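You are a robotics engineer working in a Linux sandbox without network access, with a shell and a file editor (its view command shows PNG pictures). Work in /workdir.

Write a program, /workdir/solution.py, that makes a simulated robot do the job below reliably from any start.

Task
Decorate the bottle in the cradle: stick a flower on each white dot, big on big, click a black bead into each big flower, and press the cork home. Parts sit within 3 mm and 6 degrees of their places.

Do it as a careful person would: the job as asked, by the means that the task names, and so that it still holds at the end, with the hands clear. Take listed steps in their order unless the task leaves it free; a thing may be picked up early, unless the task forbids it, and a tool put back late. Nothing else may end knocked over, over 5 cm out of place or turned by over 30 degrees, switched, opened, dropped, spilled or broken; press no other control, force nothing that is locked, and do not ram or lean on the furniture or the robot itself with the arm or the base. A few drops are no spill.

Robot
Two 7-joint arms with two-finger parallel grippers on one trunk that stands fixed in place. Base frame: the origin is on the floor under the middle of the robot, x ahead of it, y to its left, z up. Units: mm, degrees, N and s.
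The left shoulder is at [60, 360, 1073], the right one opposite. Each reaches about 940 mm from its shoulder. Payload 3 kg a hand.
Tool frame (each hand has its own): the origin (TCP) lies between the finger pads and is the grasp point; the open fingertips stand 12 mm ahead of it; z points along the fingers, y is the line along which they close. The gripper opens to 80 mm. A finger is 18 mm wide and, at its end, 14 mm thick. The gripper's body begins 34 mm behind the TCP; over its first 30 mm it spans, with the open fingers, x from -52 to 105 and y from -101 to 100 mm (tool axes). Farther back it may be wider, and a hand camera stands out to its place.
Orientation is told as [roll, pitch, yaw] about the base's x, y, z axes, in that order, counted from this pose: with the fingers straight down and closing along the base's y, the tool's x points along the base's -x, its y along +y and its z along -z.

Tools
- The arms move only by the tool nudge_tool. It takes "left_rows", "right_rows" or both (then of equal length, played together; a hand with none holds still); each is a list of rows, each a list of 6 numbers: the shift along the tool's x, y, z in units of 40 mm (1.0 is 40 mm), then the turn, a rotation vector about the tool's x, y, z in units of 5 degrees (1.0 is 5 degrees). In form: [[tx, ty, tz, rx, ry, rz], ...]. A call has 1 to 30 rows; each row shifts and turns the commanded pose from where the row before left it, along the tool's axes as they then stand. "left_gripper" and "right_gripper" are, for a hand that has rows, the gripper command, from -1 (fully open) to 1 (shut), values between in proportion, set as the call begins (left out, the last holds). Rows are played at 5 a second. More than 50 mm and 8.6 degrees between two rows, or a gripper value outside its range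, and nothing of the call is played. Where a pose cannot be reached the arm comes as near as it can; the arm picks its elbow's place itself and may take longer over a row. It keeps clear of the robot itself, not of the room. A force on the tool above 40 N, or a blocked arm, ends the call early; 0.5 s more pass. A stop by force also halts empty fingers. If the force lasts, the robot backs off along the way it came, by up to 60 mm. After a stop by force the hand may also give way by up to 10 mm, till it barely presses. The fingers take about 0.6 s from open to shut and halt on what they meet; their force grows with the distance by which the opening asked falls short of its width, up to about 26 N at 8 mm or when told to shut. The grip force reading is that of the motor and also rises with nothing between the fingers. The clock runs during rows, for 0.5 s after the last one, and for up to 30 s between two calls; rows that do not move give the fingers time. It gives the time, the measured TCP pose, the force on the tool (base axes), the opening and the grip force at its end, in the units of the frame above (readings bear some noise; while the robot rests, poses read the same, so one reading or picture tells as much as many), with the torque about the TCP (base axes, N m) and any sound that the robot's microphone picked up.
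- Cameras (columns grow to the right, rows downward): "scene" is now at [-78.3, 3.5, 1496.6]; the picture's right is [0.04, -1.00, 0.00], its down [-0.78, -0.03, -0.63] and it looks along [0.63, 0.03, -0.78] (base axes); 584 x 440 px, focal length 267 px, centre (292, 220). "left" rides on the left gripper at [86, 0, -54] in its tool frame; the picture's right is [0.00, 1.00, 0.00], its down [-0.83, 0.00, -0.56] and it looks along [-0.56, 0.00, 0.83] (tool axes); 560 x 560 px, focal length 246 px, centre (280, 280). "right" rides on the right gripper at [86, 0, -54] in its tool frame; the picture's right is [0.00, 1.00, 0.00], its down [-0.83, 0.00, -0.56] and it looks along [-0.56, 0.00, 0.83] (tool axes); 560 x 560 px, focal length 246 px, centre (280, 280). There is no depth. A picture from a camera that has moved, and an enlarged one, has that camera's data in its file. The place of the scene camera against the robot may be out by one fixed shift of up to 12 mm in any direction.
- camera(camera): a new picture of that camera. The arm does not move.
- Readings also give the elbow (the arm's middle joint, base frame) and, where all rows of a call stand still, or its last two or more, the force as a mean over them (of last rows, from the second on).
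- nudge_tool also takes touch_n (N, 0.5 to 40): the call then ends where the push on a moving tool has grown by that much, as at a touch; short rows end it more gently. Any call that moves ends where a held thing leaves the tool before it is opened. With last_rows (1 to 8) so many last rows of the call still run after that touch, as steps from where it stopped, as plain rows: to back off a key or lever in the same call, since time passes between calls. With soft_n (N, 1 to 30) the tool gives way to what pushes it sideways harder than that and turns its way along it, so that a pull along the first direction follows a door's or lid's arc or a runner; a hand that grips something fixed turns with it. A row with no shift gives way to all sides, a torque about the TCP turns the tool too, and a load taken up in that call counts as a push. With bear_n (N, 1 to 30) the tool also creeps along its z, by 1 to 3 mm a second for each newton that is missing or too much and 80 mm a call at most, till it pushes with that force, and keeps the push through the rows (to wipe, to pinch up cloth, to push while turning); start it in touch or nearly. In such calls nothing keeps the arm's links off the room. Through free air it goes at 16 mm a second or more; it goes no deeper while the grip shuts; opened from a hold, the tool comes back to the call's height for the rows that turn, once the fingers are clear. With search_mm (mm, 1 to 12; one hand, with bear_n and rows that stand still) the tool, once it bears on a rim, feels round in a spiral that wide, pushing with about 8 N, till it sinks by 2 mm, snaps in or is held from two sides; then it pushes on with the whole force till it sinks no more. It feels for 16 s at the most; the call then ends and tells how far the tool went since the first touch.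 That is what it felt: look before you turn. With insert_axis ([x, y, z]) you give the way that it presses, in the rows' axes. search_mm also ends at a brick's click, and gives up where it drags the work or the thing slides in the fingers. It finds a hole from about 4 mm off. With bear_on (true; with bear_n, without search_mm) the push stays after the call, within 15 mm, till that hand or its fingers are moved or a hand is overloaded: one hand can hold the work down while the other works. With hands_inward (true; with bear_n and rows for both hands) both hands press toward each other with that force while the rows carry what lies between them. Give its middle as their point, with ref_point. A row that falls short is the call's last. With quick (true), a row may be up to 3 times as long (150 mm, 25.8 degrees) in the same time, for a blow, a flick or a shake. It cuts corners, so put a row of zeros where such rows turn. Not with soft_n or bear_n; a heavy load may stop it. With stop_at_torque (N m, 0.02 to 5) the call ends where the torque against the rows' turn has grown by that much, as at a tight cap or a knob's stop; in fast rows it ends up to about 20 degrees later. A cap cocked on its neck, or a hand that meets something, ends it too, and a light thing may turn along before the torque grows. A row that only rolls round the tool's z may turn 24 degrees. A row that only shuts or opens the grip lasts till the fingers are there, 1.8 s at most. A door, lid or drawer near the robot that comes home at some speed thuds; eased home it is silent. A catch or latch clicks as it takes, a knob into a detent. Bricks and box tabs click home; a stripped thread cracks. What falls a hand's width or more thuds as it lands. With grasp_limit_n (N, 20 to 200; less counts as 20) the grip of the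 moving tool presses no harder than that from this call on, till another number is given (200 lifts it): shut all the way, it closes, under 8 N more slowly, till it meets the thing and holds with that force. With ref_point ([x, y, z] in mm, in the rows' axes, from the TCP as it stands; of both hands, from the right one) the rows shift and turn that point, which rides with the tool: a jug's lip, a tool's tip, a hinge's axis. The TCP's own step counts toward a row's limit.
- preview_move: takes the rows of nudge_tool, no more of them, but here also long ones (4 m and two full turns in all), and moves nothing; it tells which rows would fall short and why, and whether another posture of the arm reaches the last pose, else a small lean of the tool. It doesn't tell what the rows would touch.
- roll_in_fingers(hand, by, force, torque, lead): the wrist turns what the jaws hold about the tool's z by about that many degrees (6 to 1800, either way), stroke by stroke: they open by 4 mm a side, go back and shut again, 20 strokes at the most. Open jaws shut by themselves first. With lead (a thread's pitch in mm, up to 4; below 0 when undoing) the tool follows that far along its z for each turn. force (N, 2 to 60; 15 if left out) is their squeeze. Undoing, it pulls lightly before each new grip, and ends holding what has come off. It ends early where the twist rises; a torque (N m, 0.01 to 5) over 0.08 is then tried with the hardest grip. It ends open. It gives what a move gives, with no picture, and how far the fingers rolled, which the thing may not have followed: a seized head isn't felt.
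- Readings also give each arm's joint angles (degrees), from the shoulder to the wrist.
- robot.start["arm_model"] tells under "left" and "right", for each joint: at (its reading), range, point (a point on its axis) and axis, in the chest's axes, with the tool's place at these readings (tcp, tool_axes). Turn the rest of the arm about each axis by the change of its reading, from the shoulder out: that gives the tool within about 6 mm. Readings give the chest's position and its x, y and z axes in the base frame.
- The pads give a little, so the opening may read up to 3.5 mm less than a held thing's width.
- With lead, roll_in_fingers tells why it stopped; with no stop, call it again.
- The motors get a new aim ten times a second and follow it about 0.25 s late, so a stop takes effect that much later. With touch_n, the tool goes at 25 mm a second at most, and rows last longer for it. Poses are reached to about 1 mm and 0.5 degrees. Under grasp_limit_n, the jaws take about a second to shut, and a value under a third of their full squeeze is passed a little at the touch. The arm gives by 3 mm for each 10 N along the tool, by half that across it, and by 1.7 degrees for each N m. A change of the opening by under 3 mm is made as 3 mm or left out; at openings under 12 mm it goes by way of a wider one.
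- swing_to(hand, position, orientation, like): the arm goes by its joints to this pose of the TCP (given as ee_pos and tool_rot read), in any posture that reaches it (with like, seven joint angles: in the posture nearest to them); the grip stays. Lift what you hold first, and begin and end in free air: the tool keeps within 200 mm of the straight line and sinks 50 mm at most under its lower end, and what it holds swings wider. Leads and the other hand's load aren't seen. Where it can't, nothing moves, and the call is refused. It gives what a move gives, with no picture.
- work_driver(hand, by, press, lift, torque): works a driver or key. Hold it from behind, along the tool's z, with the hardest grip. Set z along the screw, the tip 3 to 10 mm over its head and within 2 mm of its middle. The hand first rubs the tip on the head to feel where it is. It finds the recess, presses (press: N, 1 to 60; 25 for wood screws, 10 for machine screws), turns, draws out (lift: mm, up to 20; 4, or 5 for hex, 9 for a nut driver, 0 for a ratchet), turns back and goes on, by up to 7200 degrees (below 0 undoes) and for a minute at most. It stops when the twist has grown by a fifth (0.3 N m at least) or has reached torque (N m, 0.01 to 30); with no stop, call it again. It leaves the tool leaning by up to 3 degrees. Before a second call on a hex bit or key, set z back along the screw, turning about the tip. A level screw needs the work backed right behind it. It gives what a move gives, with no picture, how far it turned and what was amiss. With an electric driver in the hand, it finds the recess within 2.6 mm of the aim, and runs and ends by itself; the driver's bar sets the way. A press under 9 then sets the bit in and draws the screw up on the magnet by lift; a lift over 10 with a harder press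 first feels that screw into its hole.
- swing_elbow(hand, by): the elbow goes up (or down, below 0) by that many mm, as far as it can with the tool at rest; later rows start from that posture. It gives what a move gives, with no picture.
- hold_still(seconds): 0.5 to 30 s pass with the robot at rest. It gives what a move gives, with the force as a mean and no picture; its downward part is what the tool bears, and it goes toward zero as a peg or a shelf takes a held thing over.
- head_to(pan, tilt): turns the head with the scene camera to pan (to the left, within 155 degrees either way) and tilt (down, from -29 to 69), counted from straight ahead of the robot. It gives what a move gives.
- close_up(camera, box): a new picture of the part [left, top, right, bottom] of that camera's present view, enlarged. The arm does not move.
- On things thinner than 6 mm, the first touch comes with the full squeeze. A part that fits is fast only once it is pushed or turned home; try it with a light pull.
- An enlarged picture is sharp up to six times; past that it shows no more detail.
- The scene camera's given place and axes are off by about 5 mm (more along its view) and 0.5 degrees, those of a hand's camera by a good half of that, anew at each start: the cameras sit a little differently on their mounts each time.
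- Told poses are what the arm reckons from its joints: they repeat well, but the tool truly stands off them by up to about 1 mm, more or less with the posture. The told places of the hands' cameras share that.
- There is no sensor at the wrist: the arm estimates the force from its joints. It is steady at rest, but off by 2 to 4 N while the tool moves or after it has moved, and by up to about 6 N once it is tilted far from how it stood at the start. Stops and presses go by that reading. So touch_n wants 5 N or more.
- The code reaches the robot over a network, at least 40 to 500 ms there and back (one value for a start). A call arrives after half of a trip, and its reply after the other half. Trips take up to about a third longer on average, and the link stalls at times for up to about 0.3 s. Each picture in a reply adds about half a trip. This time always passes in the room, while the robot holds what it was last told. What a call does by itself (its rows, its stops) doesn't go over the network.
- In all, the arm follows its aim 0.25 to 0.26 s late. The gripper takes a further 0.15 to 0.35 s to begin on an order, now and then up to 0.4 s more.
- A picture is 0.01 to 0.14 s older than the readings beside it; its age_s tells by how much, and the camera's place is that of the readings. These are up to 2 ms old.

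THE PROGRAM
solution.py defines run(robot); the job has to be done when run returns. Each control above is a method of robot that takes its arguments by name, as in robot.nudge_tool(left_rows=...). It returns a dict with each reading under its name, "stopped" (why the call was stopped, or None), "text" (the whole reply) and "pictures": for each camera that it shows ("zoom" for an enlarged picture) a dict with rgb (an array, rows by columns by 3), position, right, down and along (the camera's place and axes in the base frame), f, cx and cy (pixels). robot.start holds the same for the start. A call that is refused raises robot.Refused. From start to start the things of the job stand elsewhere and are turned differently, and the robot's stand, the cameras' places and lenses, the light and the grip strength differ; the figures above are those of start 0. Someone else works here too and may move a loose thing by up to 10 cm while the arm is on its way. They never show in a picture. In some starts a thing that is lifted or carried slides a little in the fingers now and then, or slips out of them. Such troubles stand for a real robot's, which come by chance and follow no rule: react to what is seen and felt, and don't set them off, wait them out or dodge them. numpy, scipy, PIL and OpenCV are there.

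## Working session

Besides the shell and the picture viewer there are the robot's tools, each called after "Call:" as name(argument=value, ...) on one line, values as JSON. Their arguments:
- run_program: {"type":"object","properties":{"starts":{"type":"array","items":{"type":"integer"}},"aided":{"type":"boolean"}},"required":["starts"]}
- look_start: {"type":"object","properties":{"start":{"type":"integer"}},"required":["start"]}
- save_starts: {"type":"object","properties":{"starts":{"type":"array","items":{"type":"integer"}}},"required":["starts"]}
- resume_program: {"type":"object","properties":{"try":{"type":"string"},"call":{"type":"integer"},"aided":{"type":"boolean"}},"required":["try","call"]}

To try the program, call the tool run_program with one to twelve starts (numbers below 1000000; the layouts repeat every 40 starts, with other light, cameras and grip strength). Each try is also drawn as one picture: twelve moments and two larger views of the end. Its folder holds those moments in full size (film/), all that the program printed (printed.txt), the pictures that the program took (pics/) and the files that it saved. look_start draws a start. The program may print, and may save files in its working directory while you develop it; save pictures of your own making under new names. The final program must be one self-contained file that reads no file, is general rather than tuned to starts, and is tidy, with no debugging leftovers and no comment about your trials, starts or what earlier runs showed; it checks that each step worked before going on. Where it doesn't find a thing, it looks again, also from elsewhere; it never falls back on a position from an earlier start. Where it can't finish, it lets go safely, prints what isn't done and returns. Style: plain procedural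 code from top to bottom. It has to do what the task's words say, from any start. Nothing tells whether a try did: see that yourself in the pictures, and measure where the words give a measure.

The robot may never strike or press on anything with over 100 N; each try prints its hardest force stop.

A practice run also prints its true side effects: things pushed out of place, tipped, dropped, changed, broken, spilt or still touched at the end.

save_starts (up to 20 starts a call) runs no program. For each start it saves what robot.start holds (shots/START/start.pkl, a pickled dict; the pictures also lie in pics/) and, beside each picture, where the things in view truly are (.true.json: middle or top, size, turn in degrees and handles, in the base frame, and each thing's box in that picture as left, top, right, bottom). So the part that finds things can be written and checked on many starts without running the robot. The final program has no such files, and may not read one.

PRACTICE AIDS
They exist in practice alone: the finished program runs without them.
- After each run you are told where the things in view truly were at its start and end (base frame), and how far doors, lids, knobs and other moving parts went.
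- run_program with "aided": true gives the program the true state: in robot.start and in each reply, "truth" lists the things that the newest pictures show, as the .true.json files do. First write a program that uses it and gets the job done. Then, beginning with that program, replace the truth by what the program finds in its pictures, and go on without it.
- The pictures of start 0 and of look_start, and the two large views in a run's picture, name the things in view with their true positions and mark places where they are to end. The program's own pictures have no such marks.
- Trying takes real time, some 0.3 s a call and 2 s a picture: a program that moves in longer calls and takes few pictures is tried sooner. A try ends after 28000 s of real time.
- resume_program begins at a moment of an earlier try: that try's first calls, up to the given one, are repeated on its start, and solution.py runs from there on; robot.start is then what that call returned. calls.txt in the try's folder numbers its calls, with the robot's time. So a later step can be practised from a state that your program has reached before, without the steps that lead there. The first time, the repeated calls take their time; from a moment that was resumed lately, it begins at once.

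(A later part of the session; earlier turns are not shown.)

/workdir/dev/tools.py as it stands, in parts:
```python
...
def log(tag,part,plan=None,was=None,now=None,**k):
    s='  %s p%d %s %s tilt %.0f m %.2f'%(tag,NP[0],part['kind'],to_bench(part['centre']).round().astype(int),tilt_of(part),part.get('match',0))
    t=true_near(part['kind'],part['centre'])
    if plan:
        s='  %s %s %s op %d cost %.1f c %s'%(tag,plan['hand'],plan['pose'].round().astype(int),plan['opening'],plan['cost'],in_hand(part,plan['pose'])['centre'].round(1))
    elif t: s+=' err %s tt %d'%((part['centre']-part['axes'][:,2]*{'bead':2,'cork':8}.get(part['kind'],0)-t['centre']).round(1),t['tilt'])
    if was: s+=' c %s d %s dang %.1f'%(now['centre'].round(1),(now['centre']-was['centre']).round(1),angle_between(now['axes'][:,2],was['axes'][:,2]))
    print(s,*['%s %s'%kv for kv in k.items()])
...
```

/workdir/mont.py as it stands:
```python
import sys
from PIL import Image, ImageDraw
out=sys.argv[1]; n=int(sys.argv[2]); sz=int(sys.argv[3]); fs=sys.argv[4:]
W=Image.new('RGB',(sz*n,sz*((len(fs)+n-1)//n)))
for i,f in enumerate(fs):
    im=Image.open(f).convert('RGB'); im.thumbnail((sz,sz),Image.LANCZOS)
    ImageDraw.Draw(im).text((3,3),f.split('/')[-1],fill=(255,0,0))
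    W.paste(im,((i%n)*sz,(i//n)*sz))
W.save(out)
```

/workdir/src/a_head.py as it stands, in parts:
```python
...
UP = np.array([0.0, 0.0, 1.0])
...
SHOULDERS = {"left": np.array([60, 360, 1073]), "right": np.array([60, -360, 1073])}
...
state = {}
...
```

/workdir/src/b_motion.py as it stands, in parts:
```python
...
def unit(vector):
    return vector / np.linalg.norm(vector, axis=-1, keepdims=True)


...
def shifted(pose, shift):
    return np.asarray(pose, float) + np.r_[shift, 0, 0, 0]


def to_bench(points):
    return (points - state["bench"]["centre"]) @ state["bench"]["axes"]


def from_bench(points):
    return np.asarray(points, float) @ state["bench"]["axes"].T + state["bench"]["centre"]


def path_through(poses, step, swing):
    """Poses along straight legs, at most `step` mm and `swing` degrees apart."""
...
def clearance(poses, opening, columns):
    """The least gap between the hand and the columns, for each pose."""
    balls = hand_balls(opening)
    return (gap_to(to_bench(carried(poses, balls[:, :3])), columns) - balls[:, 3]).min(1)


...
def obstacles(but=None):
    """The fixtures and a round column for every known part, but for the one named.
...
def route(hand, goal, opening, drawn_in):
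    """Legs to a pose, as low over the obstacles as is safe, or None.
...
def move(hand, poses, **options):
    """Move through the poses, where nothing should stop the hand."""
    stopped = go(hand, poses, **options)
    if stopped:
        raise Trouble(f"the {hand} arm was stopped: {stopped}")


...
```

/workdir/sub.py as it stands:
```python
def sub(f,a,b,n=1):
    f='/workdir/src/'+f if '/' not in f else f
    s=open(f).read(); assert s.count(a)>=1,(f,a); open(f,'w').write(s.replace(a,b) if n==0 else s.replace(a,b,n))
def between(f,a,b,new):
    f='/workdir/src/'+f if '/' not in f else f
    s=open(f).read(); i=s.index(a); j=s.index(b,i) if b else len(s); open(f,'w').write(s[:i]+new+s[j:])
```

```bash
cd /workdir; grep -n -A12 "check p" runs/043_start24/log.txt | grep -v "parked\|SEAT\|fit p" | tail -60 | cut -c1-200; grep -n -A25 "SEAT cork" runs/043_start24/log.txt | cut -c1-200
```

```text
438:  check p400 [-0.4  2.7  0. ] yaw 0.4 misfit 0.30 paint 0.99 left [ 4 36  0 84 28 76 53]
439-   TRUE bottle [ 1.  -0.7  0. ] tilt 90 yaw 0.0
440-   seat p400 big [-14 -19  26] tilt 2 m 0.78 err [0.1 0.5 0. ] tt 0 off [0.2 0.7]
441-   seat p400 big [ 0 24 26] tilt 1 m 0.75 err [0.  0.  0.1] tt 0 off [-0.1 -1.5]
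442-   seat p400 big [31 -6 26] tilt 1 m 0.81 err [1.  0.2 0.2] tt 0 off [-0.6 -0.7]
443-   seat p400 small [47 31 26] tilt 1 m 0.71 err [0.8 0.5 0.3] tt 0 off [0.4 0.7]
444-   seat p400 small [ 67 -22  26] tilt 2 m 0.59 err [ 0.6 -0.4  0.3] tt 0 off [-0.2  1.5]
445-   seat p400 small [79 11 26] tilt 1 m 0.69 err [ 0.7 -0.3  0.3] tt 0 off [-0.2  0.5]
446-   seat p400 bead [ 0 24 36] tilt 1 m 0.83 err [ 0.1  0.2 -0.3] tt 0 off [0.2 0.2]
447-   seat p400 bead [32 -6 36] tilt 1 m 0.86 err [ 1.  -0.  -0.4] tt 0 off [-0.8 -1.3]
--
466:  check p471 [1.1 1.9 0. ] yaw 0.0 misfit 0.69 paint 0.99 right [  24   52   28   72  -51   40 -129]
467-   TRUE bottle [1.3 0.  0.3] tilt 90 yaw 0.0
468-   seat p471 big [-13 -20  26] tilt 2 m 0.83 err [-1.   1.3 -0.3] tt 0 off [-0.3  0.3]
469-   seat p471 big [ 1 23 26] tilt 1 m 0.90 err [-0.8  0.8 -0.2] tt 0 off [-0.5 -1.6]
470-   seat p471 big [33 -7 26] tilt 1 m 0.83 err [-0.1  0.6 -0.1] tt 0 off [-0.6 -1. ]
471-   seat p471 small [49 30 26] tilt 1 m 0.68 err [-0.   0.7  0. ] tt 0 off [0.4 0.8]
472-   seat p471 small [ 69 -23  26] tilt 2 m 0.52 err [-0.8 -0.3 -0. ] tt 0 off [0.1 1. ]
473-   seat p471 small [81 10 26] tilt 1 m 0.62 err [-0.4 -0.3  0. ] tt 0 off [0.2 0.3]
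474-   seat p471 bead [ 1 23 36] tilt 1 m 0.86 err [-0.7  0.8 -0.6] tt 0 off [-0.1  0. ]
475-   seat p471 bead [33 -8 36] tilt 2 m 0.81 err [-0.3  0.4 -0.6] tt 0 off [-0.9 -1.6]
478-    x left 0 [759 264 849   0  30  80] [ 739  130  856    0   15 -220] [-30  56  42  84  -5  55  82] left hand would fall short: row 5 (row 5: the arm is stretched; short by 4.0 mm and 8.0 degrees
--
495:  check p513 [-0.3  2.6  0. ] yaw 0.4 misfit 0.32 paint 0.99 left [ 1 36  4 84 25 76 54]
496-   TRUE bottle [ 0.9 -0.6  0. ] tilt 90 yaw 0.0
497-   seat p513 big [-14 -19  26] tilt 2 m 0.80 err [-0.   0.5 -0. ] tt 0 off [0.1 0.7]
498-   seat p513 big [ 0 24 26] tilt 1 m 0.78 err [-0.2  0.   0.1] tt 0 off [-0.1 -1.5]
499-   seat p513 big [31 -6 26] tilt 1 m 0.82 err [0.9 0.2 0.1] tt 0 off [-0.7 -0.7]
500-   seat p513 small [47 30 26] tilt 1 m 0.70 err [0.7 0.5 0.3] tt 0 off [0.3 0.7]
501-   seat p513 small [ 67 -22  26] tilt 2 m 0.58 err [ 0.4 -0.6  0.2] tt 0 off [-0.1  1.4]
502-   seat p513 small [79 11 26] tilt 2 m 0.75 err [ 0.6 -0.4  0.3] tt 0 off [-0.1  0.4]
503-   seat p513 bead [ 0 24 36] tilt 2 m 0.80 err [ 0.1  0.1 -0.3] tt 0 off [0.2 0.2]
504-   seat p513 bead [32 -6 36] tilt 2 m 0.87 err [ 0.8 -0.1 -0.4] tt 0 off [-0.9 -1.3]
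507-  plan left [706 434 787   0   0 -90] op 37 cost 2.0 c [0. 0. 2.]
--
528:  check p520 [ 5.6 -0.4  0. ] yaw 1.4 misfit 0.44 paint 0.99 left [ 12  32  13  93 -39  70 -57]
529-   TRUE bottle [1.  0.4 0. ] tilt 90 yaw 1.0
530-   seat p520 big [-13 -22  26] tilt 2 m 0.78 err [-0.3 -0.  -0.1] tt 0 off [0.3 0.6]
531-   seat p520 big [ 0 21 26] tilt 1 m 0.82 err [-0.1 -0.7  0. ] tt 0 off [ 0.1 -1.5]
532-   seat p520 big [31 -8 26] tilt 1 m 0.71 err [ 0.2 -1.1  0.1] tt 0 off [-1.5 -0.9]
533-# shifted big [-1.1 -0.1]
534-   seat p520 small [47 29 26] tilt 1 m 0.55 err [-0.5 -0.3  0.3] tt 0 off [0.7 0.7]
535-   seat p520 small [ 68 -23  26] tilt 2 m 0.42 err [-0.6 -1.3  0.2] tt 0 off [0.2 1.2]
536-   seat p520 small [79 10 26] tilt 2 m 0.54 err [-0.1 -0.4  0.3] tt 0 off [0.  0.4]
537-   seat p520 bead [ 0 21 36] tilt 2 m 0.83 err [-0.1 -0.7 -0.3] tt 0 off [ 0.5 -0. ]
538-   seat p520 bead [31 -9 36] tilt 2 m 0.74 err [ 0.1 -1.4 -0.4] tt 0 off [-1.6 -1.5]
539-   seat p520 cork [-111   -3    0] tilt 90 m 0.73 err [-1.1 -0.9 -0. ] tt 90 off [-8.6  0.1]
--
549:  check p521 [-0.1  0.3  0. ] yaw 1.3 misfit 0.41 paint 0.99 left [ 13  32  13  93 -38  70 -57]
550-   TRUE bottle [1.1 0.1 0. ] tilt 90 yaw 1.0
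551-   seat p521 big [-13 -22  26] tilt 2 m 0.81 err [ 0.   0.1 -0.1] tt 0 off [0.3 0.7]
552-   seat p521 big [ 0 22 26] tilt 1 m 0.78 err [ 0.1 -0.6  0. ] tt 0 off [ 0.  -1.6]
553-   seat p521 big [31 -8 26] tilt 1 m 0.74 err [-0.4 -0.9  0.1] tt 0 off [-1.5 -0.8]
554-   seat p521 small [47 29 26] tilt 2 m 0.61 err [-0.3 -0.2  0.3] tt 0 off [0.7 0.7]
555-   seat p521 small [ 68 -23  26] tilt 2 m 0.41 err [-0.1 -1.   0.2] tt 0 off [0.  1.4]
556-   seat p521 small [79 10 26] tilt 2 m 0.56 err [ 0.2 -0.2  0.3] tt 0 off [0.  0.4]
557-   seat p521 bead [ 0 22 36] tilt 2 m 0.85 err [ 0.2 -0.7 -0.4] tt 0 off [0.5 0. ]
558-   seat p521 bead [31 -8 36] tilt 2 m 0.75 err [-0.5 -1.2 -0.4] tt 0 off [-1.7 -1.4]
559-   seat p521 cork [-111   -2    0] tilt 90 m 0.69 err [-0.8  0.  -0. ] tt 90 off [-8.5  0.2]
561-Not done: bead.
505:SEAT cork [-103.    2.    0.] try 0 t 2430
506-  fit p515 cork [-226    7   -6] tilt 91 m 0.79 err [ 0.6 -0.1  0.4] tt 90
507-  plan left [706 434 787   0   0 -90] op 37 cost 2.0 c [0. 0. 2.]
508-  hover p517 cork [-227    6   -6] tilt 90 m 0.80 err [0.2 0.3 0.3] tt 90
509-   at grip [-0.1 -0.4 -0.2  0.1 -0.2  0. ]
510-  held p518 cork [-145    1    6] tilt 90 m 0.77 err [0.1 0.4 0.7] tt 90 c [ 0.3 -0.   1.7] d [-0.1 -0.  -0.1] dang 0.5
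511-   brace [701.  73. 787.  -0. -30.  90.]
512-  held p519 cork [-145    1    6] tilt 90 m 0.80 err [-0.   0.4  1. ] tt 90 c [ 0.3 -0.   1.7] d [0.  0.  0.1] dang 0.0
513-   in [-7.3  0.6 -0.4] [-0.8  0.6  1.4]
514-     push 0.0 [702.  327.4 792.3] [-0.2 -0.2  0.1] False
515-     push 2.3 [701.6 325.1 792.3] [1.4 1.3 2.1] False
516-     push 6.0 [701.5 321.4 792.7] [-0.2 -0.6  0.9] False
517-     push 7.5 [701.7 319.9 792.7] [-0.8  1.9  2.3] False
518-     push 7.8 [701.8 319.6 792.8] [0.1 6.9 2.4] False
519-     push 10.6 [702.2 316.8 792.9] [-0.9  9.1  1.1] False
520-     push 12.0 [701.9 315.4 792.9] [ 0.6 11.8  0.8] False
521-     push 13.7 [702.  313.7 792.8] [ 0.4 14.9  0.9] False
522-     push 14.9 [702.1 312.5 792.7] [ 0.7 16.4  1. ] False
523-   SOUND heard: snap snap
524-     push 0.0 [702.5 310.3 793.1] [-1.4 18.4  4. ] True
525-     push 0.1 [702.5 310.2 793.2] [-0.5 15.4  3.4] True
526-     push 0.1 [702.4 310.2 793.2] [ 1.2 11.8  1.3] True
527-   parked right [ 21 -60 -33 150 -28  86   5]
528-  check p520 [ 5.6 -0.4  0. ] yaw 1.4 misfit 0.44 paint 0.99 left [ 12  32  13  93 -39  70 -57]
529-   TRUE bottle [1.  0.4 0. ] tilt 90 yaw 1.0
530-   seat p520 big [-13 -22  26] tilt 2 m 0.78 err [-0.3 -0.  -0.1] tt 0 off [0.3 0.6]
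```

```bash
cd /workdir; sed -n 15,235p runs/043_start24/log.txt | grep -v "push\|parked\|fit p\|hover\|at grip" | cut -c1-180 | grep -v " seat p.*small\| seat p.*big \[-1"
```

```text
   dot [-0.1  1.4  0.4] 6.2 1.0
loose [('bead', [-179.0, 13.0]), ('cork', [-221.0, 9.0]), ('small', [73.0, -113.0]), ('bead', [-13.0, -136.0]), ('bead', [-21.0, -157.0]), ('big', [300.0, 57.0]), ('big', [168.0, -
SEAT big [-14. -22.  22.] try 0 t 79
  plan left [582  40 782   0   0 -11] op 33 cost 2.1 c [-1.5  0.8  8.4]
  held p22 big [-9  0 49] tilt 1 m 0.83 err [ 0.5 -0.  -0.3] tt 2 c [-0.6 -0.3  8. ] d [-0.1 -0.3 -0.1] dang 0.7
   dot [0.8 0.4 0. ] 10.8 1.0
  contact p24 big [-14 -20  26] tilt 0 m 0.76 err [ 0.6 -0.5 -0.5] tt 1 off [-0.1  0.1  0.  -0.2  0.   0.2] miss [ 0.5  0.1 -0. ]
  released p25 big [-14 -21  26] tilt 1 m 0.79 err [ 0.4 -0.5  0.4] tt 0 miss [ 0.3  0.1 -0.1]
   press pose [6.838e+02 2.211e+02 8.348e+02 0.000e+00 7.400e+00 6.000e-01]
   pressed -1.7
  check p26 [-0.5  0.8  0. ] yaw 0.1 misfit 0.33 paint 0.99 left [-5 36 12 86 21 74 56]
   TRUE bottle [ 1.1 -0.8  0. ] tilt 90 yaw 0.0
SEAT big [-0. 24. 22.] try 0 t 152
  plan left [760 -90 784   0 -15 -30] op 33 cost 4.5 c [ 2.9 -0.8 10.2]
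  held p31 big [16 39 49] tilt 0 m 0.82 err [ 1.6 -1.1 -0.5] tt 0 c [ 2.4 -0.  10.1] d [-0.1 -0.  -0.1] dang 0.4
   dot [-0.3 -1.1 -0. ] 10.1 0.9
  contact p33 big [ 1 23 26] tilt 0 m 0.67 err [ 1.2 -1.3 -0.5] tt 0 off [ 0.3  0.5  0.  -0.3 -0.3  0.1] miss [ 0.6 -0.2 -0. ]
  released p34 big [ 1 23 26] tilt 0 m 0.78 err [ 0.9 -1.3  0.4] tt 0 miss [ 0.4 -0.2 -0. ]
   press pose [ 7.181e+02  2.078e+02  8.348e+02 -0.000e+00 -7.400e+00  6.000e-01]
   pressed -2.0
  check p35 [-0.9  1.6  0. ] yaw -0.1 misfit 0.29 paint 0.99 left [ 4 36 -1 84 28 76 53]
   TRUE bottle [ 1.5 -0.5  0. ] tilt 90 yaw 0.0
SEAT big [31. -7. 22.] try 0 t 247
  plan left [ 633 -155  773    0    0   -3] op 33 cost 3.0 c [0.  0.8 8.7]
  held p40 big [53 -6 49] tilt 1 m 0.81 err [ 0.4 -0.2  0.1] tt 0 c [ 0.4 -0.2  8.8] d [ 0.2 -0.2  0.3] dang 1.4
   dot [-0.7 -0.8  0.4] 10.5 1.0
  contact p42 big [33 -7 26] tilt 1 m 0.71 err [ 0.1 -1.1 -0.6] tt 0 off [ 0.3 -0.2 -0.2  0.1  0.2  0.4] miss [ 0.6 -0.6 -0. ]
  released p43 big [33 -7 26] tilt 1 m 0.72 err [-0.1 -1.1  0.4] tt 0 miss [ 0.4 -0.5 -0.1]
   press pose [693.7 175.6 834.9   0.   -0.  -90. ]
   pressed -0.9
  check p44 [-0.3  1.3  0. ] yaw -0.1 misfit 0.28 paint 0.99 left [ 15  32  10  93 -37  69 -58]
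   TRUE bottle [ 0.9 -0.2  0. ] tilt 90 yaw 0.0
   seat p44 big [ 0 22 26] tilt 0 m 0.79 err [ 0.5 -0.3  0.4] tt 0 off [ 0.  -1.6]
   seat p44 big [32 -7 26] tilt 1 m 0.69 err [ 0.4 -0.8  0.4] tt 0 off [0.4 0.4]
SEAT small [47. 28. 22.] try 0 t 337
  plan left [696  74 782   0   0 -96] op 23 cost 2.5 c [-0.  -0.5  8.6]
  held p49 small [52  7 49] tilt 2 m 0.79 err [ 0.  -0.2 -0.2] tt 0 c [-0.1 -0.1  8.9] d [-0.1 -0.1 -0.1] dang 1.9
   dot [-0.3 -0.1 -0.4] 6.3 1.0
  contact p51 small [48 27 27] tilt 0 m 0.80 err [-0.6 -0.1 -0.5] tt 2 off [ 0.4 -0.3  0.3  0.1 -0.  -0.1] miss [ 0.2 -0.6 -0. ]
  released p52 small [47 27 26] tilt 0 m 0.83 err [-0.5 -0.1  0.4] tt 0 miss [ 0.3  0.4 -0. ]
   press pose [ 722.6  161.   834.8    0.     7.4 -179.6]
   pressed -1.2
  check p53 [-0.2  1.9  0. ] yaw -0.0 misfit 0.30 paint 0.99 left [  -6   18   21  121  -56   27 -100]
   TRUE bottle [ 0.8 -0.9  0. ] tilt 90 yaw 0.0
   seat p53 big [ 0 23 26] tilt 0 m 0.85 err [ 0.1 -0.3  0.4] tt 0 off [-0.  -1.7]
   seat p53 big [32 -6 26] tilt 1 m 0.71 err [0.  0.1 0.4] tt 0 off [0.4 0.3]
SEAT small [ 67. -24.  22.] try 0 t 399
  plan left [ 587  136  782    0    0 -150] op 23 cost 2.1 c [-0.   0.5  8.5]
  held p58 small [ 77 -44  49] tilt 1 m 0.85 err [ 0.3  0.  -0.2] tt 1 c [-0.3  0.2  8.4] d [-0.1  0.2 -0.2] dang 1.1
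   dot [-0.5  0.1 -0.3] 5.8 1.0
  contact p60 small [ 67 -24  27] tilt 1 m 0.77 err [-0.9 -0.5 -0.5] tt 0 off [0.5 0.1 0.6 0.4 0.3 0.1] miss [ 0.1 -0.  -0. ]
  released p61 small [ 67 -24  26] tilt 1 m 0.79 err [-0.8 -0.2  0.4] tt 0 miss [ 0.2  0.3 -0. ]
   press pose [ 681.8  140.7  834.8   -0.    -7.4 -179.6]
   pressed -0.9
  check p62 [-0.4  1.9  0. ] yaw 0.0 misfit 0.28 paint 0.99 left [-12  19  29 120 -59  29 -98]
   TRUE bottle [1.  0.2 0. ] tilt 90 yaw 0.0
   seat p62 big [ 0 23 26] tilt 0 m 0.84 err [-0.  -0.2  0.4] tt 0 off [ 0.1 -1.7]
   seat p62 big [32 -6 26] tilt 1 m 0.72 err [0.  0.2 0.3] tt 0 off [0.5 0.3]
SEAT small [79. 10. 22.] try 0 t 465
  plan right [ 713 -204  775    0   15  113] op 23 cost 3.7 c [-4.4  0.5  9.7]
  held p67 small [ 90 -10  49] tilt 1 m 0.85 err [-0.9  0.8  0.6] tt 0 c [-3.2 -0.4  9.8] d [-0.1 -0.4 -0.1] dang 1.1
   dot [-1.3 -1.1  0.4] 6.1 1.0
  contact p69 small [80  8 27] tilt 0 m 0.81 err [-1.1  1.1 -0.8] tt 0 off [-0.   0.2  0.6 -0.   0.3  0.2] miss [ 0.2 -0.2 -0. ]
  released p70 small [80  8 26] tilt 1 m 0.85 err [-1.3  0.3  0.2] tt 0 miss [ 0.  0. -0.]
   press pose [714.5 133.6 836.6   0.   15.  216. ]
   pressed -0.4
  check p71 [0.7 1.4 0. ] yaw -0.2 misfit 0.66 paint 0.99 right [  27   48   20   77  -27   28 -162]
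   TRUE bottle [1.7 0.5 0.3] tilt 90 yaw 0.0
   seat p71 big [ 1 23 26] tilt 0 m 0.89 err [-0.3  1.   0.1] tt 0 off [-0.4 -1.6]
   seat p71 big [33 -7 26] tilt 1 m 0.80 err [-0.5  0.2  0. ] tt 0 off [0.2 0.2]
SEAT bead [ 2. 24. 31.] try 0 t 540
  stage left [ 564  218  782    0    0 -188] op 17 cost 1.5 c [0.  0.  6.5]
  plan left [594  91 784   0 -15 -20] op 17 cost 5.9 c [-4.9  0.   9.9]
  held p82 bead [-36  40  59] tilt 0 m 0.77 err [ 0.2 -0.4 -0.6] tt 0 c [-4.5 -0.3  9.6] d [-0.1 -0.3 -0.2] dang 0.4
  hole p83 big [ 0 23 26] tilt 1 m 0.66 err [ 0.4 -0.5  0.3] tt 0 off [0.3  0.74 0.  ] r 2.82 seen 1.0
   in [ 0.2 -0.3  0.1  1.  -0.2  1. ] [727. 216. 834.  -0.  76.  66.] height 1.8
   TRUE bead [0.3 0.3 4.2] tilt 0 yaw 104.0
   press pose [ 7.213e+02  2.072e+02  8.457e+02 -0.000e+00 -5.700e+00  5.000e-01]
   SOUND heard: snap snap
   pressed -1.5 True
  check p85 [-0.7  2.3  0. ] yaw 0.1 misfit 0.29 paint 0.99 left [-17  39  27  85  11  72  62]
   TRUE bottle [ 1.3 -0.3  0. ] tilt 90 yaw 0.0
   seat p85 big [32 -5 26] tilt 1 m 0.82 err [ 0.7 -0.2  0.3] tt 0 off [0.2 0.5]
   seat p85 bead [-1 24 36] tilt 0 m 0.71 err [ 0.7  0.4 -0.3] tt 0 off [0.3 0.1]
SEAT big [-1. 25. 22.] try 0 t 633
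   press pose [ 7.220e+02  2.084e+02  8.456e+02 -1.000e-01 -7.400e+00  8.000e-01]
   pressed -0.6
  check p86 [-0.5  2.5  0. ] yaw 0.3 misfit 0.30 paint 0.99 left [-16  39  26  84  12  73  62]
   TRUE bottle [ 1.1 -0.5  0. ] tilt 90 yaw 0.0
   seat p86 big [ 0 24 26] tilt 0 m 0.75 err [0.7 0.1 0.3] tt 0 off [ 0.  -1.6]
   seat p86 big [32 -5 26] tilt 1 m 0.81 err [1.  0.5 0.3] tt 0 off [0.2 0.5]
   seat p86 bead [-1 24 36] tilt 0 m 0.76 err [ 0.8  0.2 -0.3] tt 0 off [0.3 0.1]
SEAT bead [33. -5. 31.] try 0 t 661
  stage right [537 231 773   0  -5   2] op 21 cost 9.5 c [-5.8  0.7  7.2]
  plan left [620 -74 784   0 -10  46] op 17 cost 4.7 c [-5.3  0.   9.5]
  held p95 bead [ 41 -45  56] tilt 2 m 0.67 err [ 0.8  0.4 -0.6] tt 3 c [-5.5 -0.2  9. ] d [-0.4 -0.2 -0.6] dang 1.3
  hole p96 big [32 -5 26] tilt 1 m 0.69 err [1.4 0.4 0.3] tt 0 off [-0.82 -0.16  0.  ] r 2.82 seen 1.0
   in [ 0.4  0.   0.6 -0.1  0.1 -0.1] [ 687.  173.  834.    0.   79. -168.] height 1.4
   TRUE bead [ 0.3 -0.6  4.2] tilt 2 yaw -123.0
   press pose [ 695.   175.5  845.7    0.    -0.  -164.9]
   SOUND heard: snap snap
   pressed -0.4 True
  check p98 [-0.6  2.5  0. ] yaw 0.3 misfit 0.30 paint 0.99 left [-21  21  38 120 -63  32 -96]
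   TRUE bottle [ 1.2 -0.4  0. ] tilt 90 yaw 0.0
   seat p98 big [ 0 24 26] tilt 0 m 0.82 err [0.6 0.1 0.3] tt 0 off [ 0.  -1.7]
   seat p98 big [32 -5 26] tilt 1 m 0.69 err [0.8 0.4 0.3] tt 0 off [0.5 0.3]
   seat p98 bead [ 0 24 36] tilt 0 m 0.85 err [ 0.5  0.1 -0.3] tt 0 off [ 0.4 -0.1]
   seat p98 bead [32 -6 36] tilt 0 m 0.76 err [ 0.6  0.3 -0.3] tt 0 off [ 0.2 -0.3]
SEAT big [32. -6. 22.] try 0 t 768
   press pose [ 694.6  175.3  845.7    0.    -0.  -162. ]
```

```bash
cd /workdir; cat > t25.py <<'E'
import re,sys,glob,numpy as np
for d in sys.argv[1:]:
  for f in sorted(glob.glob('runs/%s_start*/log.txt'%d)):
    L=open(f).read().split('SEAT ')
    prev={}
    print(f)
    for blk in L[1:]:
        head=blk.split('\n')[0]
        cur={}
        for k,u,v,off in re.findall(r'seat p\d+ (big|small) \[ *(-?\d+) +(-?\d+) +-?\d+\].*off \[([^\]]*)\]',blk):
            D=np.array([(-14.3,-21.6),(31.8,-7.5),(-0.3,23.3),(66.6,-25.7),(46.6,27.3),(79.1,8.4)])
            cur[int(np.linalg.norm(D-[int(u),int(v)],axis=1).argmin())]=np.array([float(x) for x in off.split()])
        sh={k:(cur[k]-prev[k]).round(1) for k in cur if k in prev and np.linalg.norm(cur[k]-prev[k])>0.65}
        P=re.findall(r'push [-\d.]+ \[([^\]]*)\] \[([^\]]*)\]',blk)
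        lat=np.array([[float(x) for x in p[1].split()] for p in P]).reshape(-1,3)
        if sh or ('big' in head and len(prev)==6): print('   ',head[:32],'comp',np.clip(lat[:-1,:2]/12,-.6,.6).sum(0).round(1),'last',lat[-1:] ,sh)
        prev.update(cur)
E
python3 t25.py 043
```

```text
runs/043_start13/log.txt
    big [ 1. 24. 22.] try 0 t 856 comp [-0.8  0.2] last [[-1.7  0.5 16.9]] {}
    big [33. -7. 22.] try 0 t 1063 comp [-0.6  0.4] last [[-3.   1.9 18. ]] {}
    big [-13. -21.  22.] try 0 t 128 comp [-0.6  0.1] last [[-3.   0.  18.3]] {}
runs/043_start16/log.txt
    small [ 66. -24.  22.] try 1 t 5 comp [-0.5 -0.7] last [[-3.9 -2.3 16.7]] {3: array([-1.9,  2.5])}
    big [31. -6. 22.] try 0 t 3123 comp [-0.9  0.4] last [[-4.3  1.8 17.2]] {}
    big [-15. -20.  22.] try 0 t 329 comp [-0.4  0.6] last [[-2.6  1.7 17. ]] {}
runs/043_start24/log.txt
    small [79. 10. 22.] try 0 t 465 comp [-0.5  0. ] last [[-3.3 -1.9 16.7]] {0: array([-0.6, -0.3])}
    big [-1. 25. 22.] try 0 t 633 comp [-1.2  0.3] last [[-4.1  0.9 17.1]] {}
    big [32. -6. 22.] try 0 t 768 comp [-0.8  0.2] last [[-5.1  1.6 18.4]] {1: array([-0.9, -1.1])}
    cork [-103.    2.    0.] try 0 t comp [-0.1  4.4] last [[ 1.2 11.8  1.3]] {1: array([-0.8, -0.2])}
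    big [32. -8. 22.] try 1 t 2498 comp [-0.9  0.1] last [[-2.1  0.4 17.1]] {}
runs/043_start31/log.txt
    big [-0. 24. 22.] try 0 t 798 comp [-0.3  0.5] last [[-0.9  0.4 16.1]] {}
    big [32. -7. 22.] try 0 t 926 comp [-0.3  0.1] last [[-0.8 -0.9 16.1]] {}
    big [-14. -21.  22.] try 0 t 106 comp [-0.4  0.3] last [[-1.8  1.1 16.4]] {}
    small [47. 28. 22.] try 3 t 1100 comp [0.5 0.3] last [[ 1.5  0.6 16.7]] {4: array([0.9, 3.5])}
runs/043_start39/log.txt
    big [ 0. 24. 22.] try 0 t 832 comp [-1.1 -0.5] last [[-3.7 -1.2 16.4]] {}
    big [31. -6. 22.] try 0 t 956 comp [-0.6 -0.1] last [[-0.6  0.  16.7]] {}
    big [-15. -20.  22.] try 0 t 110 comp [-0.4  0.2] last [[-2.2  1.3 16.2]] {}
    cork [-103.    2.   -0.] try 0 t comp [-0.5  4.9] last [[ 1.3 11.6  1. ]] {4: array([-1.5, -0.2])}
    small [48. 27. 22.] try 1 t 1238 comp [-0.5 -0.6] last [[-1.7 -2.  16.4]] {4: array([0.9, 0.4])}
runs/043_start9/log.txt
    small [ 68. -25.  22.] try 1 t 5 comp [-0.1 -0.1] last [[-2.   1.6 16.4]] {3: array([-2.4,  1.4])}
    big [ 1. 24. 22.] try 0 t 805 comp [-0.5  0.1] last [[-3.   1.3 17.5]] {}
    big [34. -6. 22.] try 0 t 904 comp [0.2 0.3] last [[-2.8  1.6 16.6]] {}
    big [-12. -21.  22.] try 0 t 101 comp [-0.1 -0.1] last [[-1.8 -2.6 17.1]] {}
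```

```bash
cd /workdir; sed -n 106,155p runs/043_start16/log.txt | grep -v "seat p.*big" | cut -c1-170; grep -n -B22 "^# off" runs/043_start9/log.txt | grep -v "seat p.*big"| cut -c1-170; cat runs/043_start31/out.txt; grep -n -B24 "^# off" runs/043_start31/log.txt | grep -v "seat p.*big"| cut -c1-170
```

```text
SEAT small [ 66. -24.  22.] try 0 t 448
  fit p62 small [ 228 -129  -17] tilt 3 m 0.86 err [ 0.7  0.2 -0.8] tt 0
  plan right [ 622 -270  780    0    0   24] op 23 cost 2.1 c [0.  0.5 8.2]
  hover p64 small [ 227 -129  -17] tilt 0 m 0.88 err [ 1.1  0.3 -0.4] tt 0
   at grip [-0.6 -0.   0.5  0.2 -0.1  0. ]
  held p65 small [59 -4 49] tilt 1 m 0.79 err [ 1.3  0.3 -1.3] tt 1 c [-0.6 -0.3  8.6] d [-0.  -0.3 -0.1] dang 1.0
   dot [-0.4  0.3 -0.3] 6.4 1.0
  contact p67 small [ 65 -23  27] tilt 0 m 0.80 err [ 2.2  0.8 -1.8] tt 1 off [-0.3 -0.4  0.7  0.   0.1 -0.1] miss [0.8 0.8 0. ]
  contact p68 small [ 66 -24  27] tilt 0 m 0.76 err [ 2.3  0.5 -1.8] tt 1 off [ 0.2 -0.3  0.8  0.   0.1 -0.1] miss [-0.  -0.4  0. ]
  released p69 small [ 67 -25  27] tilt 0 m 0.91 err [ 1.4  0.1 -0.8] tt 0 miss [-0.9 -0.9  0. ]
   press pose [ 7.310e+02 -1.092e+02  8.336e+02  0.000e+00  7.400e+00  2.000e-01]
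     push 0.0 [ 731.2 -109.   834.5] [ 2.1 -1.4 -0.6] False
     push 0.3 [ 731.3 -109.1  834.2] [ 0.8 -0.9  3.3] False
     push 0.4 [ 731.7 -109.   834.1] [-1.5 -3.6 10.7] False
     push 0.4 [ 731.9 -108.6  834.1] [-1.3 -2.3 14.6] False
     push 0.5 [ 732.1 -108.7  834. ] [-1.1 -2.7 15.2] False
     push 0.5 [ 732.2 -108.6  834. ] [-2.7 -3.  18. ] False
   pressed -1.2
  check p70 [-1.1  1.9  0. ] yaw 0.1 misfit 0.57 paint 0.99 right [ 7 44 14 76 24 60 85]
   TRUE bottle [ 1.1 -0.3  1.3] tilt 90 yaw 0.0
   seat p70 small [47 30 26] tilt 1 m 0.63 err [ 0.9 -0.  -0.8] tt 0 off [1.  1.6]
   seat p70 small [ 68 -27  27] tilt 0 m 0.51 err [-0.2 -0.4 -0.8] tt 0 off [ 2.2 -2.3]
# off small [ 2.2 -2.3]
SEAT small [ 66. -24.  22.] try 1 t 532
  plan right [ 726 -110  826    0  -10   23] op 23 cost 3.7 c [3.8 0.5 9.1]
  hover p72 small [ 67 -26  27] tilt 1 m 0.89 err [ 0.9  0.8 -0.8] tt 0
   at grip [ 0.2  0.3  0.8  0.2  0.3 -0.1]
  held p73 small [54 -7 49] tilt 1 m 0.80 err [ 1.8  0.5 -0.9] tt 0 c [3.9 0.1 9.5] d [-0.3  0.1 -0.3] dang 0.7
   dot [ 0.1  0.3 -0.3] 6.4 1.0
  contact p75 small [ 65 -23  27] tilt 1 m 0.83 err [ 1.9  1.7 -1.8] tt 1 off [ 0.4  0.2  0.5 -0.1 -0.4 -0.1] miss [1.  0.6 0. ]
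  contact p76 small [ 66 -23  27] tilt 0 m 0.85 err [ 0.9  0.9 -1.8] tt 1 off [ 1.3 -0.1  0.6  0.  -0.3  0.2] miss [ 1.  -0.2  0. ]
  contact p77 small [ 65 -23  27] tilt 0 m 0.83 err [ 1.7  1.2 -1.8] tt 1 off [ 0.6  0.8  0.6 -0.2 -0.1 -0.2] miss [0.8 1.1 0. ]
  released p78 small [ 65 -23  27] tilt 1 m 0.87 err [ 1.5  0.5 -0.8] tt 0 miss [0.7 0.4 0. ]
   press pose [ 7.326e+02 -1.078e+02  8.336e+02  0.000e+00  7.400e+00  5.000e-01]
     push 0.0 [ 732.9 -107.8  834.5] [ 0.4 -1.5  1.8] False
     push 0.2 [ 733.  -107.8  834.3] [-1.6 -2.2  6.5] False
     push 0.3 [ 733.2 -107.7  834.2] [-1.6 -2.9 11.3] False
     push 0.4 [ 733.3 -107.7  834.1] [-3.1 -2.  14.8] False
     push 0.4 [ 733.4 -107.6  834.1] [-3.9 -2.3 16.7] False
   pressed -1.5
  check p79 [-0.9  2.   0. ] yaw 0.2 misfit 0.51 paint 0.99 right [ 8 43 12 76 25 60 84]
   TRUE bottle [ 0.9 -0.4  1.3] tilt 90 yaw 0.0
   seat p79 small [47 31 26] tilt 1 m 0.61 err [ 1.1 -0.3 -0.8] tt 0 off [1.1 1.6]
   seat p79 small [ 67 -24  27] tilt 1 m 0.50 err [ 0.5 -0.8 -0.8] tt 0 off [0.3 0.2]
107-  plan right [543 -40 781   0   0 100] op 23 cost 2.0 c [-0.  -0.5  8.2]
108-  hover p60 small [ 121 -144  -17] tilt 0 m 0.89 err [-0.2 -0.1  0.2] tt 0
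109-   at grip [-0.2  0.5  0.   0.1  0.3  0.2]
110-  held p61 small [ 49 -14  50] tilt 1 m 0.36 err [-0.3  0.5 -0.7] tt 1 c [-0.1  0.2  7.5] d [-0.6  0.2 -0.8] dang 1.2
111-   dot [ 0.1 -0.5 -0.3] 6.2 1.0
112-  contact p63 small [ 67 -24  27] tilt 1 m 0.73 err [-0.8  1.9 -1. ] tt 1 off [ 0.2  0.1  0.  -0.1 -0.2  0. ] miss [0.1 1.2 0. ]
113-  contact p64 small [ 68 -25  27] tilt 1 m 0.80 err [-0.9  1.9 -1. ] tt 1 off [ 0.3  0.5 -0.2 -0.2  0.1  0. ] miss [0.  0.2 0. ]
114-  released p65 small [ 69 -25  27] tilt 0 m 0.85 err [-0.5  0.9 -0. ] tt 0 miss [ 0.5 -0.8  0. ]
115-   press pose [5.941e+02 8.510e+01 8.343e+02 4.000e-01 7.400e+00 4.760e+01]
116-     push 0.0 [594.2  85.6 834.4] [0.5 0.5 0.8] False
117-     push 0.2 [594.4  85.7 834.2] [-1.1 -0.9  5.9] False
118-     push 0.4 [594.4  85.9 834. ] [-1.  -2.2 10.9] False
119-     push 0.4 [594.5  85.9 834. ] [-2.4 -1.8 14.5] False
120-     push 0.5 [594.5  86.  833.9] [-3.1 -2.2 16.3] False
121-   pressed -0.6
122-  check p66 [1. 1. 0.] yaw -0.1 misfit 0.48 paint 1.00 right [32 42  6 76 26 72 66]
123-   TRUE bottle [1.  0.1 0.5] tilt 90 yaw 45.0
127-   seat p66 small [49 27 26] tilt 0 m 0.61 err [ 0.1  0.1 -0.1] tt 0 off [ 1.2 -0.6]
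128-   seat p66 small [ 71 -26  26] tilt 0 m 0.53 err [ 0.6 -0.5 -0.1] tt 0 off [ 2.5 -0.5]
129:# off small [ 2.5 -0.5]
! fill: the right hand cannot bring the small flower to its place
! fill: the flower did not get down to its dot
off small [ 0.8 -2.1]
HOME 1111111111 tries [1, 1, 1, 4, 1, 1, 1, 1, 1, 1] real 1277
FINAL bi 0.8 z26 t0, bi 0.9 z26 t0, bi 1.3 z26 t0, sm 0.8 z26 t0, sm 1.3 z26 t0, sm 0.9 z27 t0, be 0.9 z34 t0, be 1.3 z34 t0, be 0.8 z34 t0, cork [-105.    0.    0.] t90 y180
! tilt_test: it found no way there; nothing moved
Traceback (most recent call last):
  File "solution.py", line 1834, in attempt
    step(*things)
    ~~~~^^^^^^^^^
  File "solution.py", line 2017, in tilt_test
    robot.swing_to(hand=h,position=shifted(pose(0),UP*220)[:3].tolist(),orientation=pose(0)[3:].tolist(),like=robot_like); note(robot.hold_still(seconds=0.5))
    ~~~~~~~~~~~~~~^^^^^^^^^^^^^^^^^^^^^^^^^^^^^^^^^^^^^^^^^^^^^^^^^^^^^^^^^^^^^^^^^^^^^^^^^^^^^^^^^^^^^^^^^^^^^^^^^^^^^^^
Refused: it found no way there; nothing moved
349-   seat p128 small [48 26 26] tilt 0 m 0.64 err [-0.7 -0.2 -0. ] tt 0 off [ 0.8 -1.9]
350-   seat p128 small [ 67 -24  26] tilt 1 m 0.44 err [-0.3 -0.7 -1.1] tt 0 off [0.2 1.6]
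351-   seat p128 small [80 10 26] tilt 1 m 0.49 err [ 0.2 -0.2 -0.1] tt 0 off [0.6 1. ]
352-   seat p128 bead [ 1 23 36] tilt 0 m 0.85 err [ 0.1 -0.2 -0.8] tt 0 off [0.2 0. ]
353-   seat p128 bead [33 -7 36] tilt 1 m 0.67 err [-0.2  0.  -0.8] tt 0 off [-0.  -0.1]
354-   seat p128 bead [-14 -21  36] tilt 0 m 0.66 err [-1.   0.1 -0.9] tt 0 off [-0.1 -0.3]
355-SEAT big [-14. -21.  22.] try 0 t 1069
356-   press pose [ 832.9   71.1  847.6   -0.    22.6 -180. ]
357-     push 0.0 [832.9  70.4 847.5] [ 0.2  0.5 -0.6] False
358-     push 0.1 [833.   70.4 847.4] [-0.9  1.   3.6] False
359-     push 0.3 [833.2  70.3 847.2] [-2.5  1.5  8. ] False
360-     push 0.4 [833.   70.4 847.1] [-0.4  0.1 12. ] False
361-     push 0.4 [833.1  70.3 847.1] [-1.5  0.7 14.9] False
362-     push 0.4 [833.1  70.3 847.1] [-1.8  1.1 16.4] False
363-   pressed -0.5
364-  check p129 [-0.2  1.2 -0. ] yaw -0.0 misfit 0.26 paint 0.99 left [   1   50   30   76  -53   39 -127]
365-   TRUE bottle [0.8 0.4 0.5] tilt 90 yaw 0.0
369-   seat p129 small [48 26 26] tilt 0 m 0.67 err [-0.8 -0.3 -0. ] tt 0 off [ 0.8 -2.1]
370:# off small [ 0.8 -2.1]
```

```bash
cd /workdir; grep -h "^   dot" runs/04[0-3]_*/log.txt | awk '{print}' | sort | uniq -c | awk '{ $1=""; print }' | grep -v " 1.0$" | head -40; cat pk.py; python3 pk.py 043_start24 32 23 41 59
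```

```text
 dot [-0.1 0.4 0. ] 10.9 0.87
 dot [-0.2 -0.1 -0.4] 6.2 0.98
 dot [-0.3 -1.1 -0. ] 10.1 0.9
 dot [-0.5 -0.2 -0.3] 6.2 0.98
 dot [-0.9 -0.1 0.4] 6.3 0.98
import sys,glob,subprocess
# pk.py run n1 n2 ... -> montage of the program's nth pictures
run=sys.argv[1]; fs=sorted(glob.glob(f'runs/{run}/pics/*.png'),key=lambda f:int(f.split('/')[-1].split('_')[0]))
fs=[f for f in fs if not f.split('/')[-1].startswith('000')]
ns=[int(a) for a in sys.argv[2:]]
subprocess.run(['python3','mont.py','/tmp/m.png',str(min(len(ns),4)),'380']+[fs[n-1] for n in ns])
```

View /tmp/m.png

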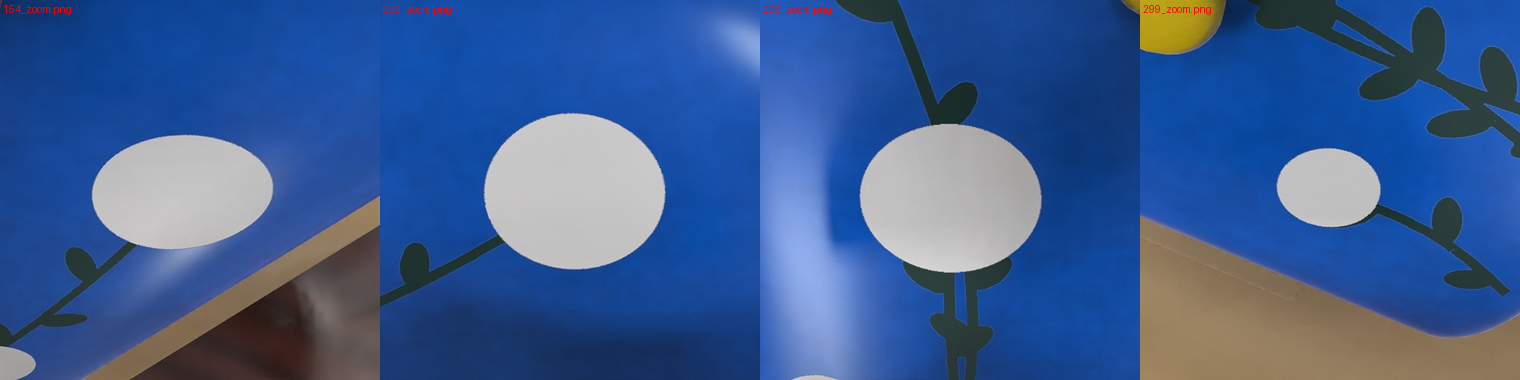

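```bash
cd /workdir; for f in runs/043_*/log.txt; do echo $f $(grep -c "^    x" $f) $(grep -c parked $f) ; grep "parked\|check p\|^    x\|swing" $f | python3 -c "
import sys,re
last={}
prevbad={}
for l in sys.stdin:
    m=re.search(r'(left|right)',l); h=m.group(1)
    A=[[float(x) for x in g.split()] for g in re.findall(r'\[([-\d .]*)\]',l)]
    J=[a for a in A if len(a)==7]
    if not J: continue
    J=J[0]; bad=max(abs(J[0]),abs(J[2]))>100
    if bad and not prevbad.get(h): print('   ',h,'from',last.get(h),'->',l.strip()[:100])
    prevbad[h]=bad
    if 'parked' in l: last[h]=[int(j) for j in J]
"; done; grep -h "parked" runs/043_*/log.txt | awk -F'[][]' '{split($2,a," "); v=a[1]; b=int((v+1000)/10)*10-1000; c[$1 b]++} END{for(k in c) print k,c[k]}' | sort -k2,2 -k3,3n
```

```text
runs/043_start13/log.txt 1 19
runs/043_start16/log.txt 280 78
    right from [3, -53, -20, 152, -16, 80, -7] -> parked right [ 118   57 -151  150   24   84  -49]
    left from [49, -80, -44, 147, -45, 104, 26] -> x left 0 [646  21 857   0   0 -40] [ 633  -14  849    0   30 -120] [ 159  -68 -110   92  -68   70   
    left from [52, -83, -44, 147, -46, 107, 29] -> x left 0 [648  25 857   0   0 -40] [ 636  -10  849    0   30 -120] [ 159  -68 -111   92  -67   70   
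    left from [52, -84, -44, 147, -46, 107, 29] -> x left 0 [643  23 857   0   0 -40] [ 631  -12  849    0   30 -120] [ 159  -67 -112   93  -66   69   
    left from [53, -84, -44, 146, -46, 108, 29] -> x left 0 [646  22 857   0   0 -40] [ 633  -13  849    0   30 -120] [ 159  -68 -111   93  -67   70   
    left from [52, -84, -44, 147, -46, 108, 29] -> x left 0 [646  23 857   0   0 -40] [ 633  -13  849    0   30 -120] [ 159  -67 -111   93  -66   69   
    left from [52, -83, -44, 147, -46, 108, 29] -> x left 0 [646  22 857   0   0 -40] [ 634  -13  849    0   30 -120] [ 159  -67 -111   93  -66   69   
    left from [52, -83, -44, 147, -46, 107, 28] -> x left 0 [648  24 857   0   0 -40] [ 635  -11  849    0   30 -120] [ 159  -67 -111   92  -67   70   
    right from [55, -84, -44, 146, -47, 109, 30] -> check p296 [-0.8  2.3  0. ] yaw 0.5 misfit 0.51 paint 0.99 right [ 157  -65 -116   75  -28   61  110
    right from [53, -85, -44, 147, -46, 108, 30] -> x right 0 [ 696 -120  856    0    0   40] [698 -92 963   0  30 100] [146 -82 -98  91 -82  82  16] ri
    left from [53, -84, -44, 147, -47, 108, 29] -> x left 0 [646  22 856   0   0 -40] [ 634  -13  849    0   30 -120] [ 159  -68 -111   93  -67   70   
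    left from [52, -84, -44, 147, -46, 108, 29] -> x left 0 [645  22 857   0   0 -40] [ 633  -13  849    0   30 -120] [ 159  -67 -111   93  -66   69   
    left from [53, -85, -44, 146, -47, 108, 29] -> x left 0 [647  23 856   0   0 -40] [ 634  -12  849    0   30 -120] [ 159  -68 -111   93  -67   70   
    right from [54, -84, -44, 146, -47, 109, 30] -> x right 0 [ 699 -111  856    0    0   60] [696 -83 963   0  30 100] [148 -82 -98  89 -81  82  -4] ri
    right from [52, -83, -44, 146, -46, 108, 29] -> x right 0 [646  19 808   0 -10 -22] [683 -11 854   0  80 162] [ 163  -81 -105   90  -91   76   95] r
runs/043_start24/log.txt 25 86
    left from [-20, -50, -3, 152, -2, 77, -21] -> parked left [-142   71  139  148  -38   96   18]
    left from [-58, -54, 26, 150, 21, 82, -46] -> check p290 [-0.6  2.1  0. ] yaw 0.4 misfit 0.40 paint 0.97 left [-140  -50  126   81   61   93   39]
    left from [-51, -53, 20, 151, 16, 80, -40] -> parked left [-138   75  138  148  -41   99   21]
    left from [37, -70, -40, 149, -38, 95, 17] -> x left 0 [759 262 849   0  30  80] [ 727   75  849    0   30 -120] [ 148  -58 -134   84  -10   55   
    left from [38, -72, -41, 149, -39, 96, 18] -> check p360 [-0.7  2.4  0. ] yaw 0.4 misfit 0.36 paint 0.98 left [ 143  -52 -124   85  -14   72   76]
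runs/043_start31/log.txt 43 20
    left from [44, -77, -43, 148, -42, 100, 23] -> x left 0 [ 807  280 1008    0   30  100] [ 806   86 1007    0   30  100] [ 142  -54 -122   77  -16  
runs/043_start39/log.txt 7 12
runs/043_start9/log.txt 2 22
    left from [50, -81, -44, 147, -45, 105, 27] -> check p98 [0.9 1.5 0. ] yaw 0.1 misfit 0.44 paint 0.99 left [ 139  -53 -108   99  -27   84   60]
    left from [53, -85, -44, 147, -47, 108, 30] -> check p99 [0.8 1.5 0. ] yaw 0.1 misfit 0.44 paint 0.99 left [ 138  -58 -104   99  -32   86   63]
   parked left -150 1
   parked left -140 1
   parked left -80 1
   parked left -60 2
   parked left -50 4
   parked left -40 11
   parked left -30 15
   parked left -20 16
   parked left -10 21
   parked left 0 12
   parked left 10 3
   parked left 20 4
   parked left 30 8
   parked left 40 4
   parked left 50 16
   parked left 110 1
   parked right -50 1
   parked right -40 1
   parked right -30 12
   parked right -20 15
   parked right -10 34
   parked right 0 21
   parked right 10 11
   parked right 20 10
   parked right 30 1
   parked right 40 1
   parked right 50 9
   parked right 110 1
```

```bash
cd /workdir; rm -rf src_v5; cp -r src src_v5; cat sub.py; cat > /tmp/e1.py <<'E'
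from sub import *
B='src/b_motion.py'
between(B,'def route(hand','def move(hand','''def route(hand, goal, opening, drawn_in):
    """Legs to a pose, as low over the obstacles as is safe, or None.

    With `drawn_in`, the hand does its turning upright and so many mm nearer to its shoulder,
    where it turns freely; a hand that holds a part stays well within the board for that.
    """
    start, columns = state[hand]["pose"], obstacles()
    ends = clearance(np.array([start, goal]), opening, columns).min()
    for level in (-100, 20, 55, 80, 110, 150, 210, 280):
        legs = [shifted(pose, UP * max(0, from_bench(UP * level)[2] - pose[2]))
                for pose in (start, goal)]
        if drawn_in is not None:
            places = [pose[:3] + drawn_in * unit((SHOULDERS[hand] - pose[:3]) * [1, 1, 0])
                      for pose in legs]
            if state[hand]["held"]:
                places = from_bench(np.maximum(to_bench(np.array(places)), [-230, -90, -99]))
            legs[1:1] = [np.r_[place, 0, 0, pose[5]] for place, pose in zip(places, legs)]
        if clearance(path_through(legs, 12, 6), opening, columns).min() > 14:
            whole = path_through([start] + legs + [goal], 12, 6)
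            if clearance(whole, opening, columns).min() > min(ends, 3) - 1:
                return legs + [goal]
    return None


''')
E
python3 - <<'E'
import re
print(open('/workdir/sub.py').read())
E
```

```text
def sub(f,a,b,n=1):
    f='/workdir/src/'+f if '/' not in f else f
    s=open(f).read(); assert s.count(a)>=1,(f,a); open(f,'w').write(s.replace(a,b) if n==0 else s.replace(a,b,n))
def between(f,a,b,new):
    f='/workdir/src/'+f if '/' not in f else f
    s=open(f).read(); i=s.index(a); j=s.index(b,i) if b else len(s); open(f,'w').write(s[:i]+new+s[j:])
def sub(f,a,b,n=1):
    f='/workdir/src/'+f if '/' not in f else f
    s=open(f).read(); assert s.count(a)>=1,(f,a); open(f,'w').write(s.replace(a,b) if n==0 else s.replace(a,b,n))
def between(f,a,b,new):
    f='/workdir/src/'+f if '/' not in f else f
    s=open(f).read(); i=s.index(a); j=s.index(b,i) if b else len(s); open(f,'w').write(s[:i]+new+s[j:])
```

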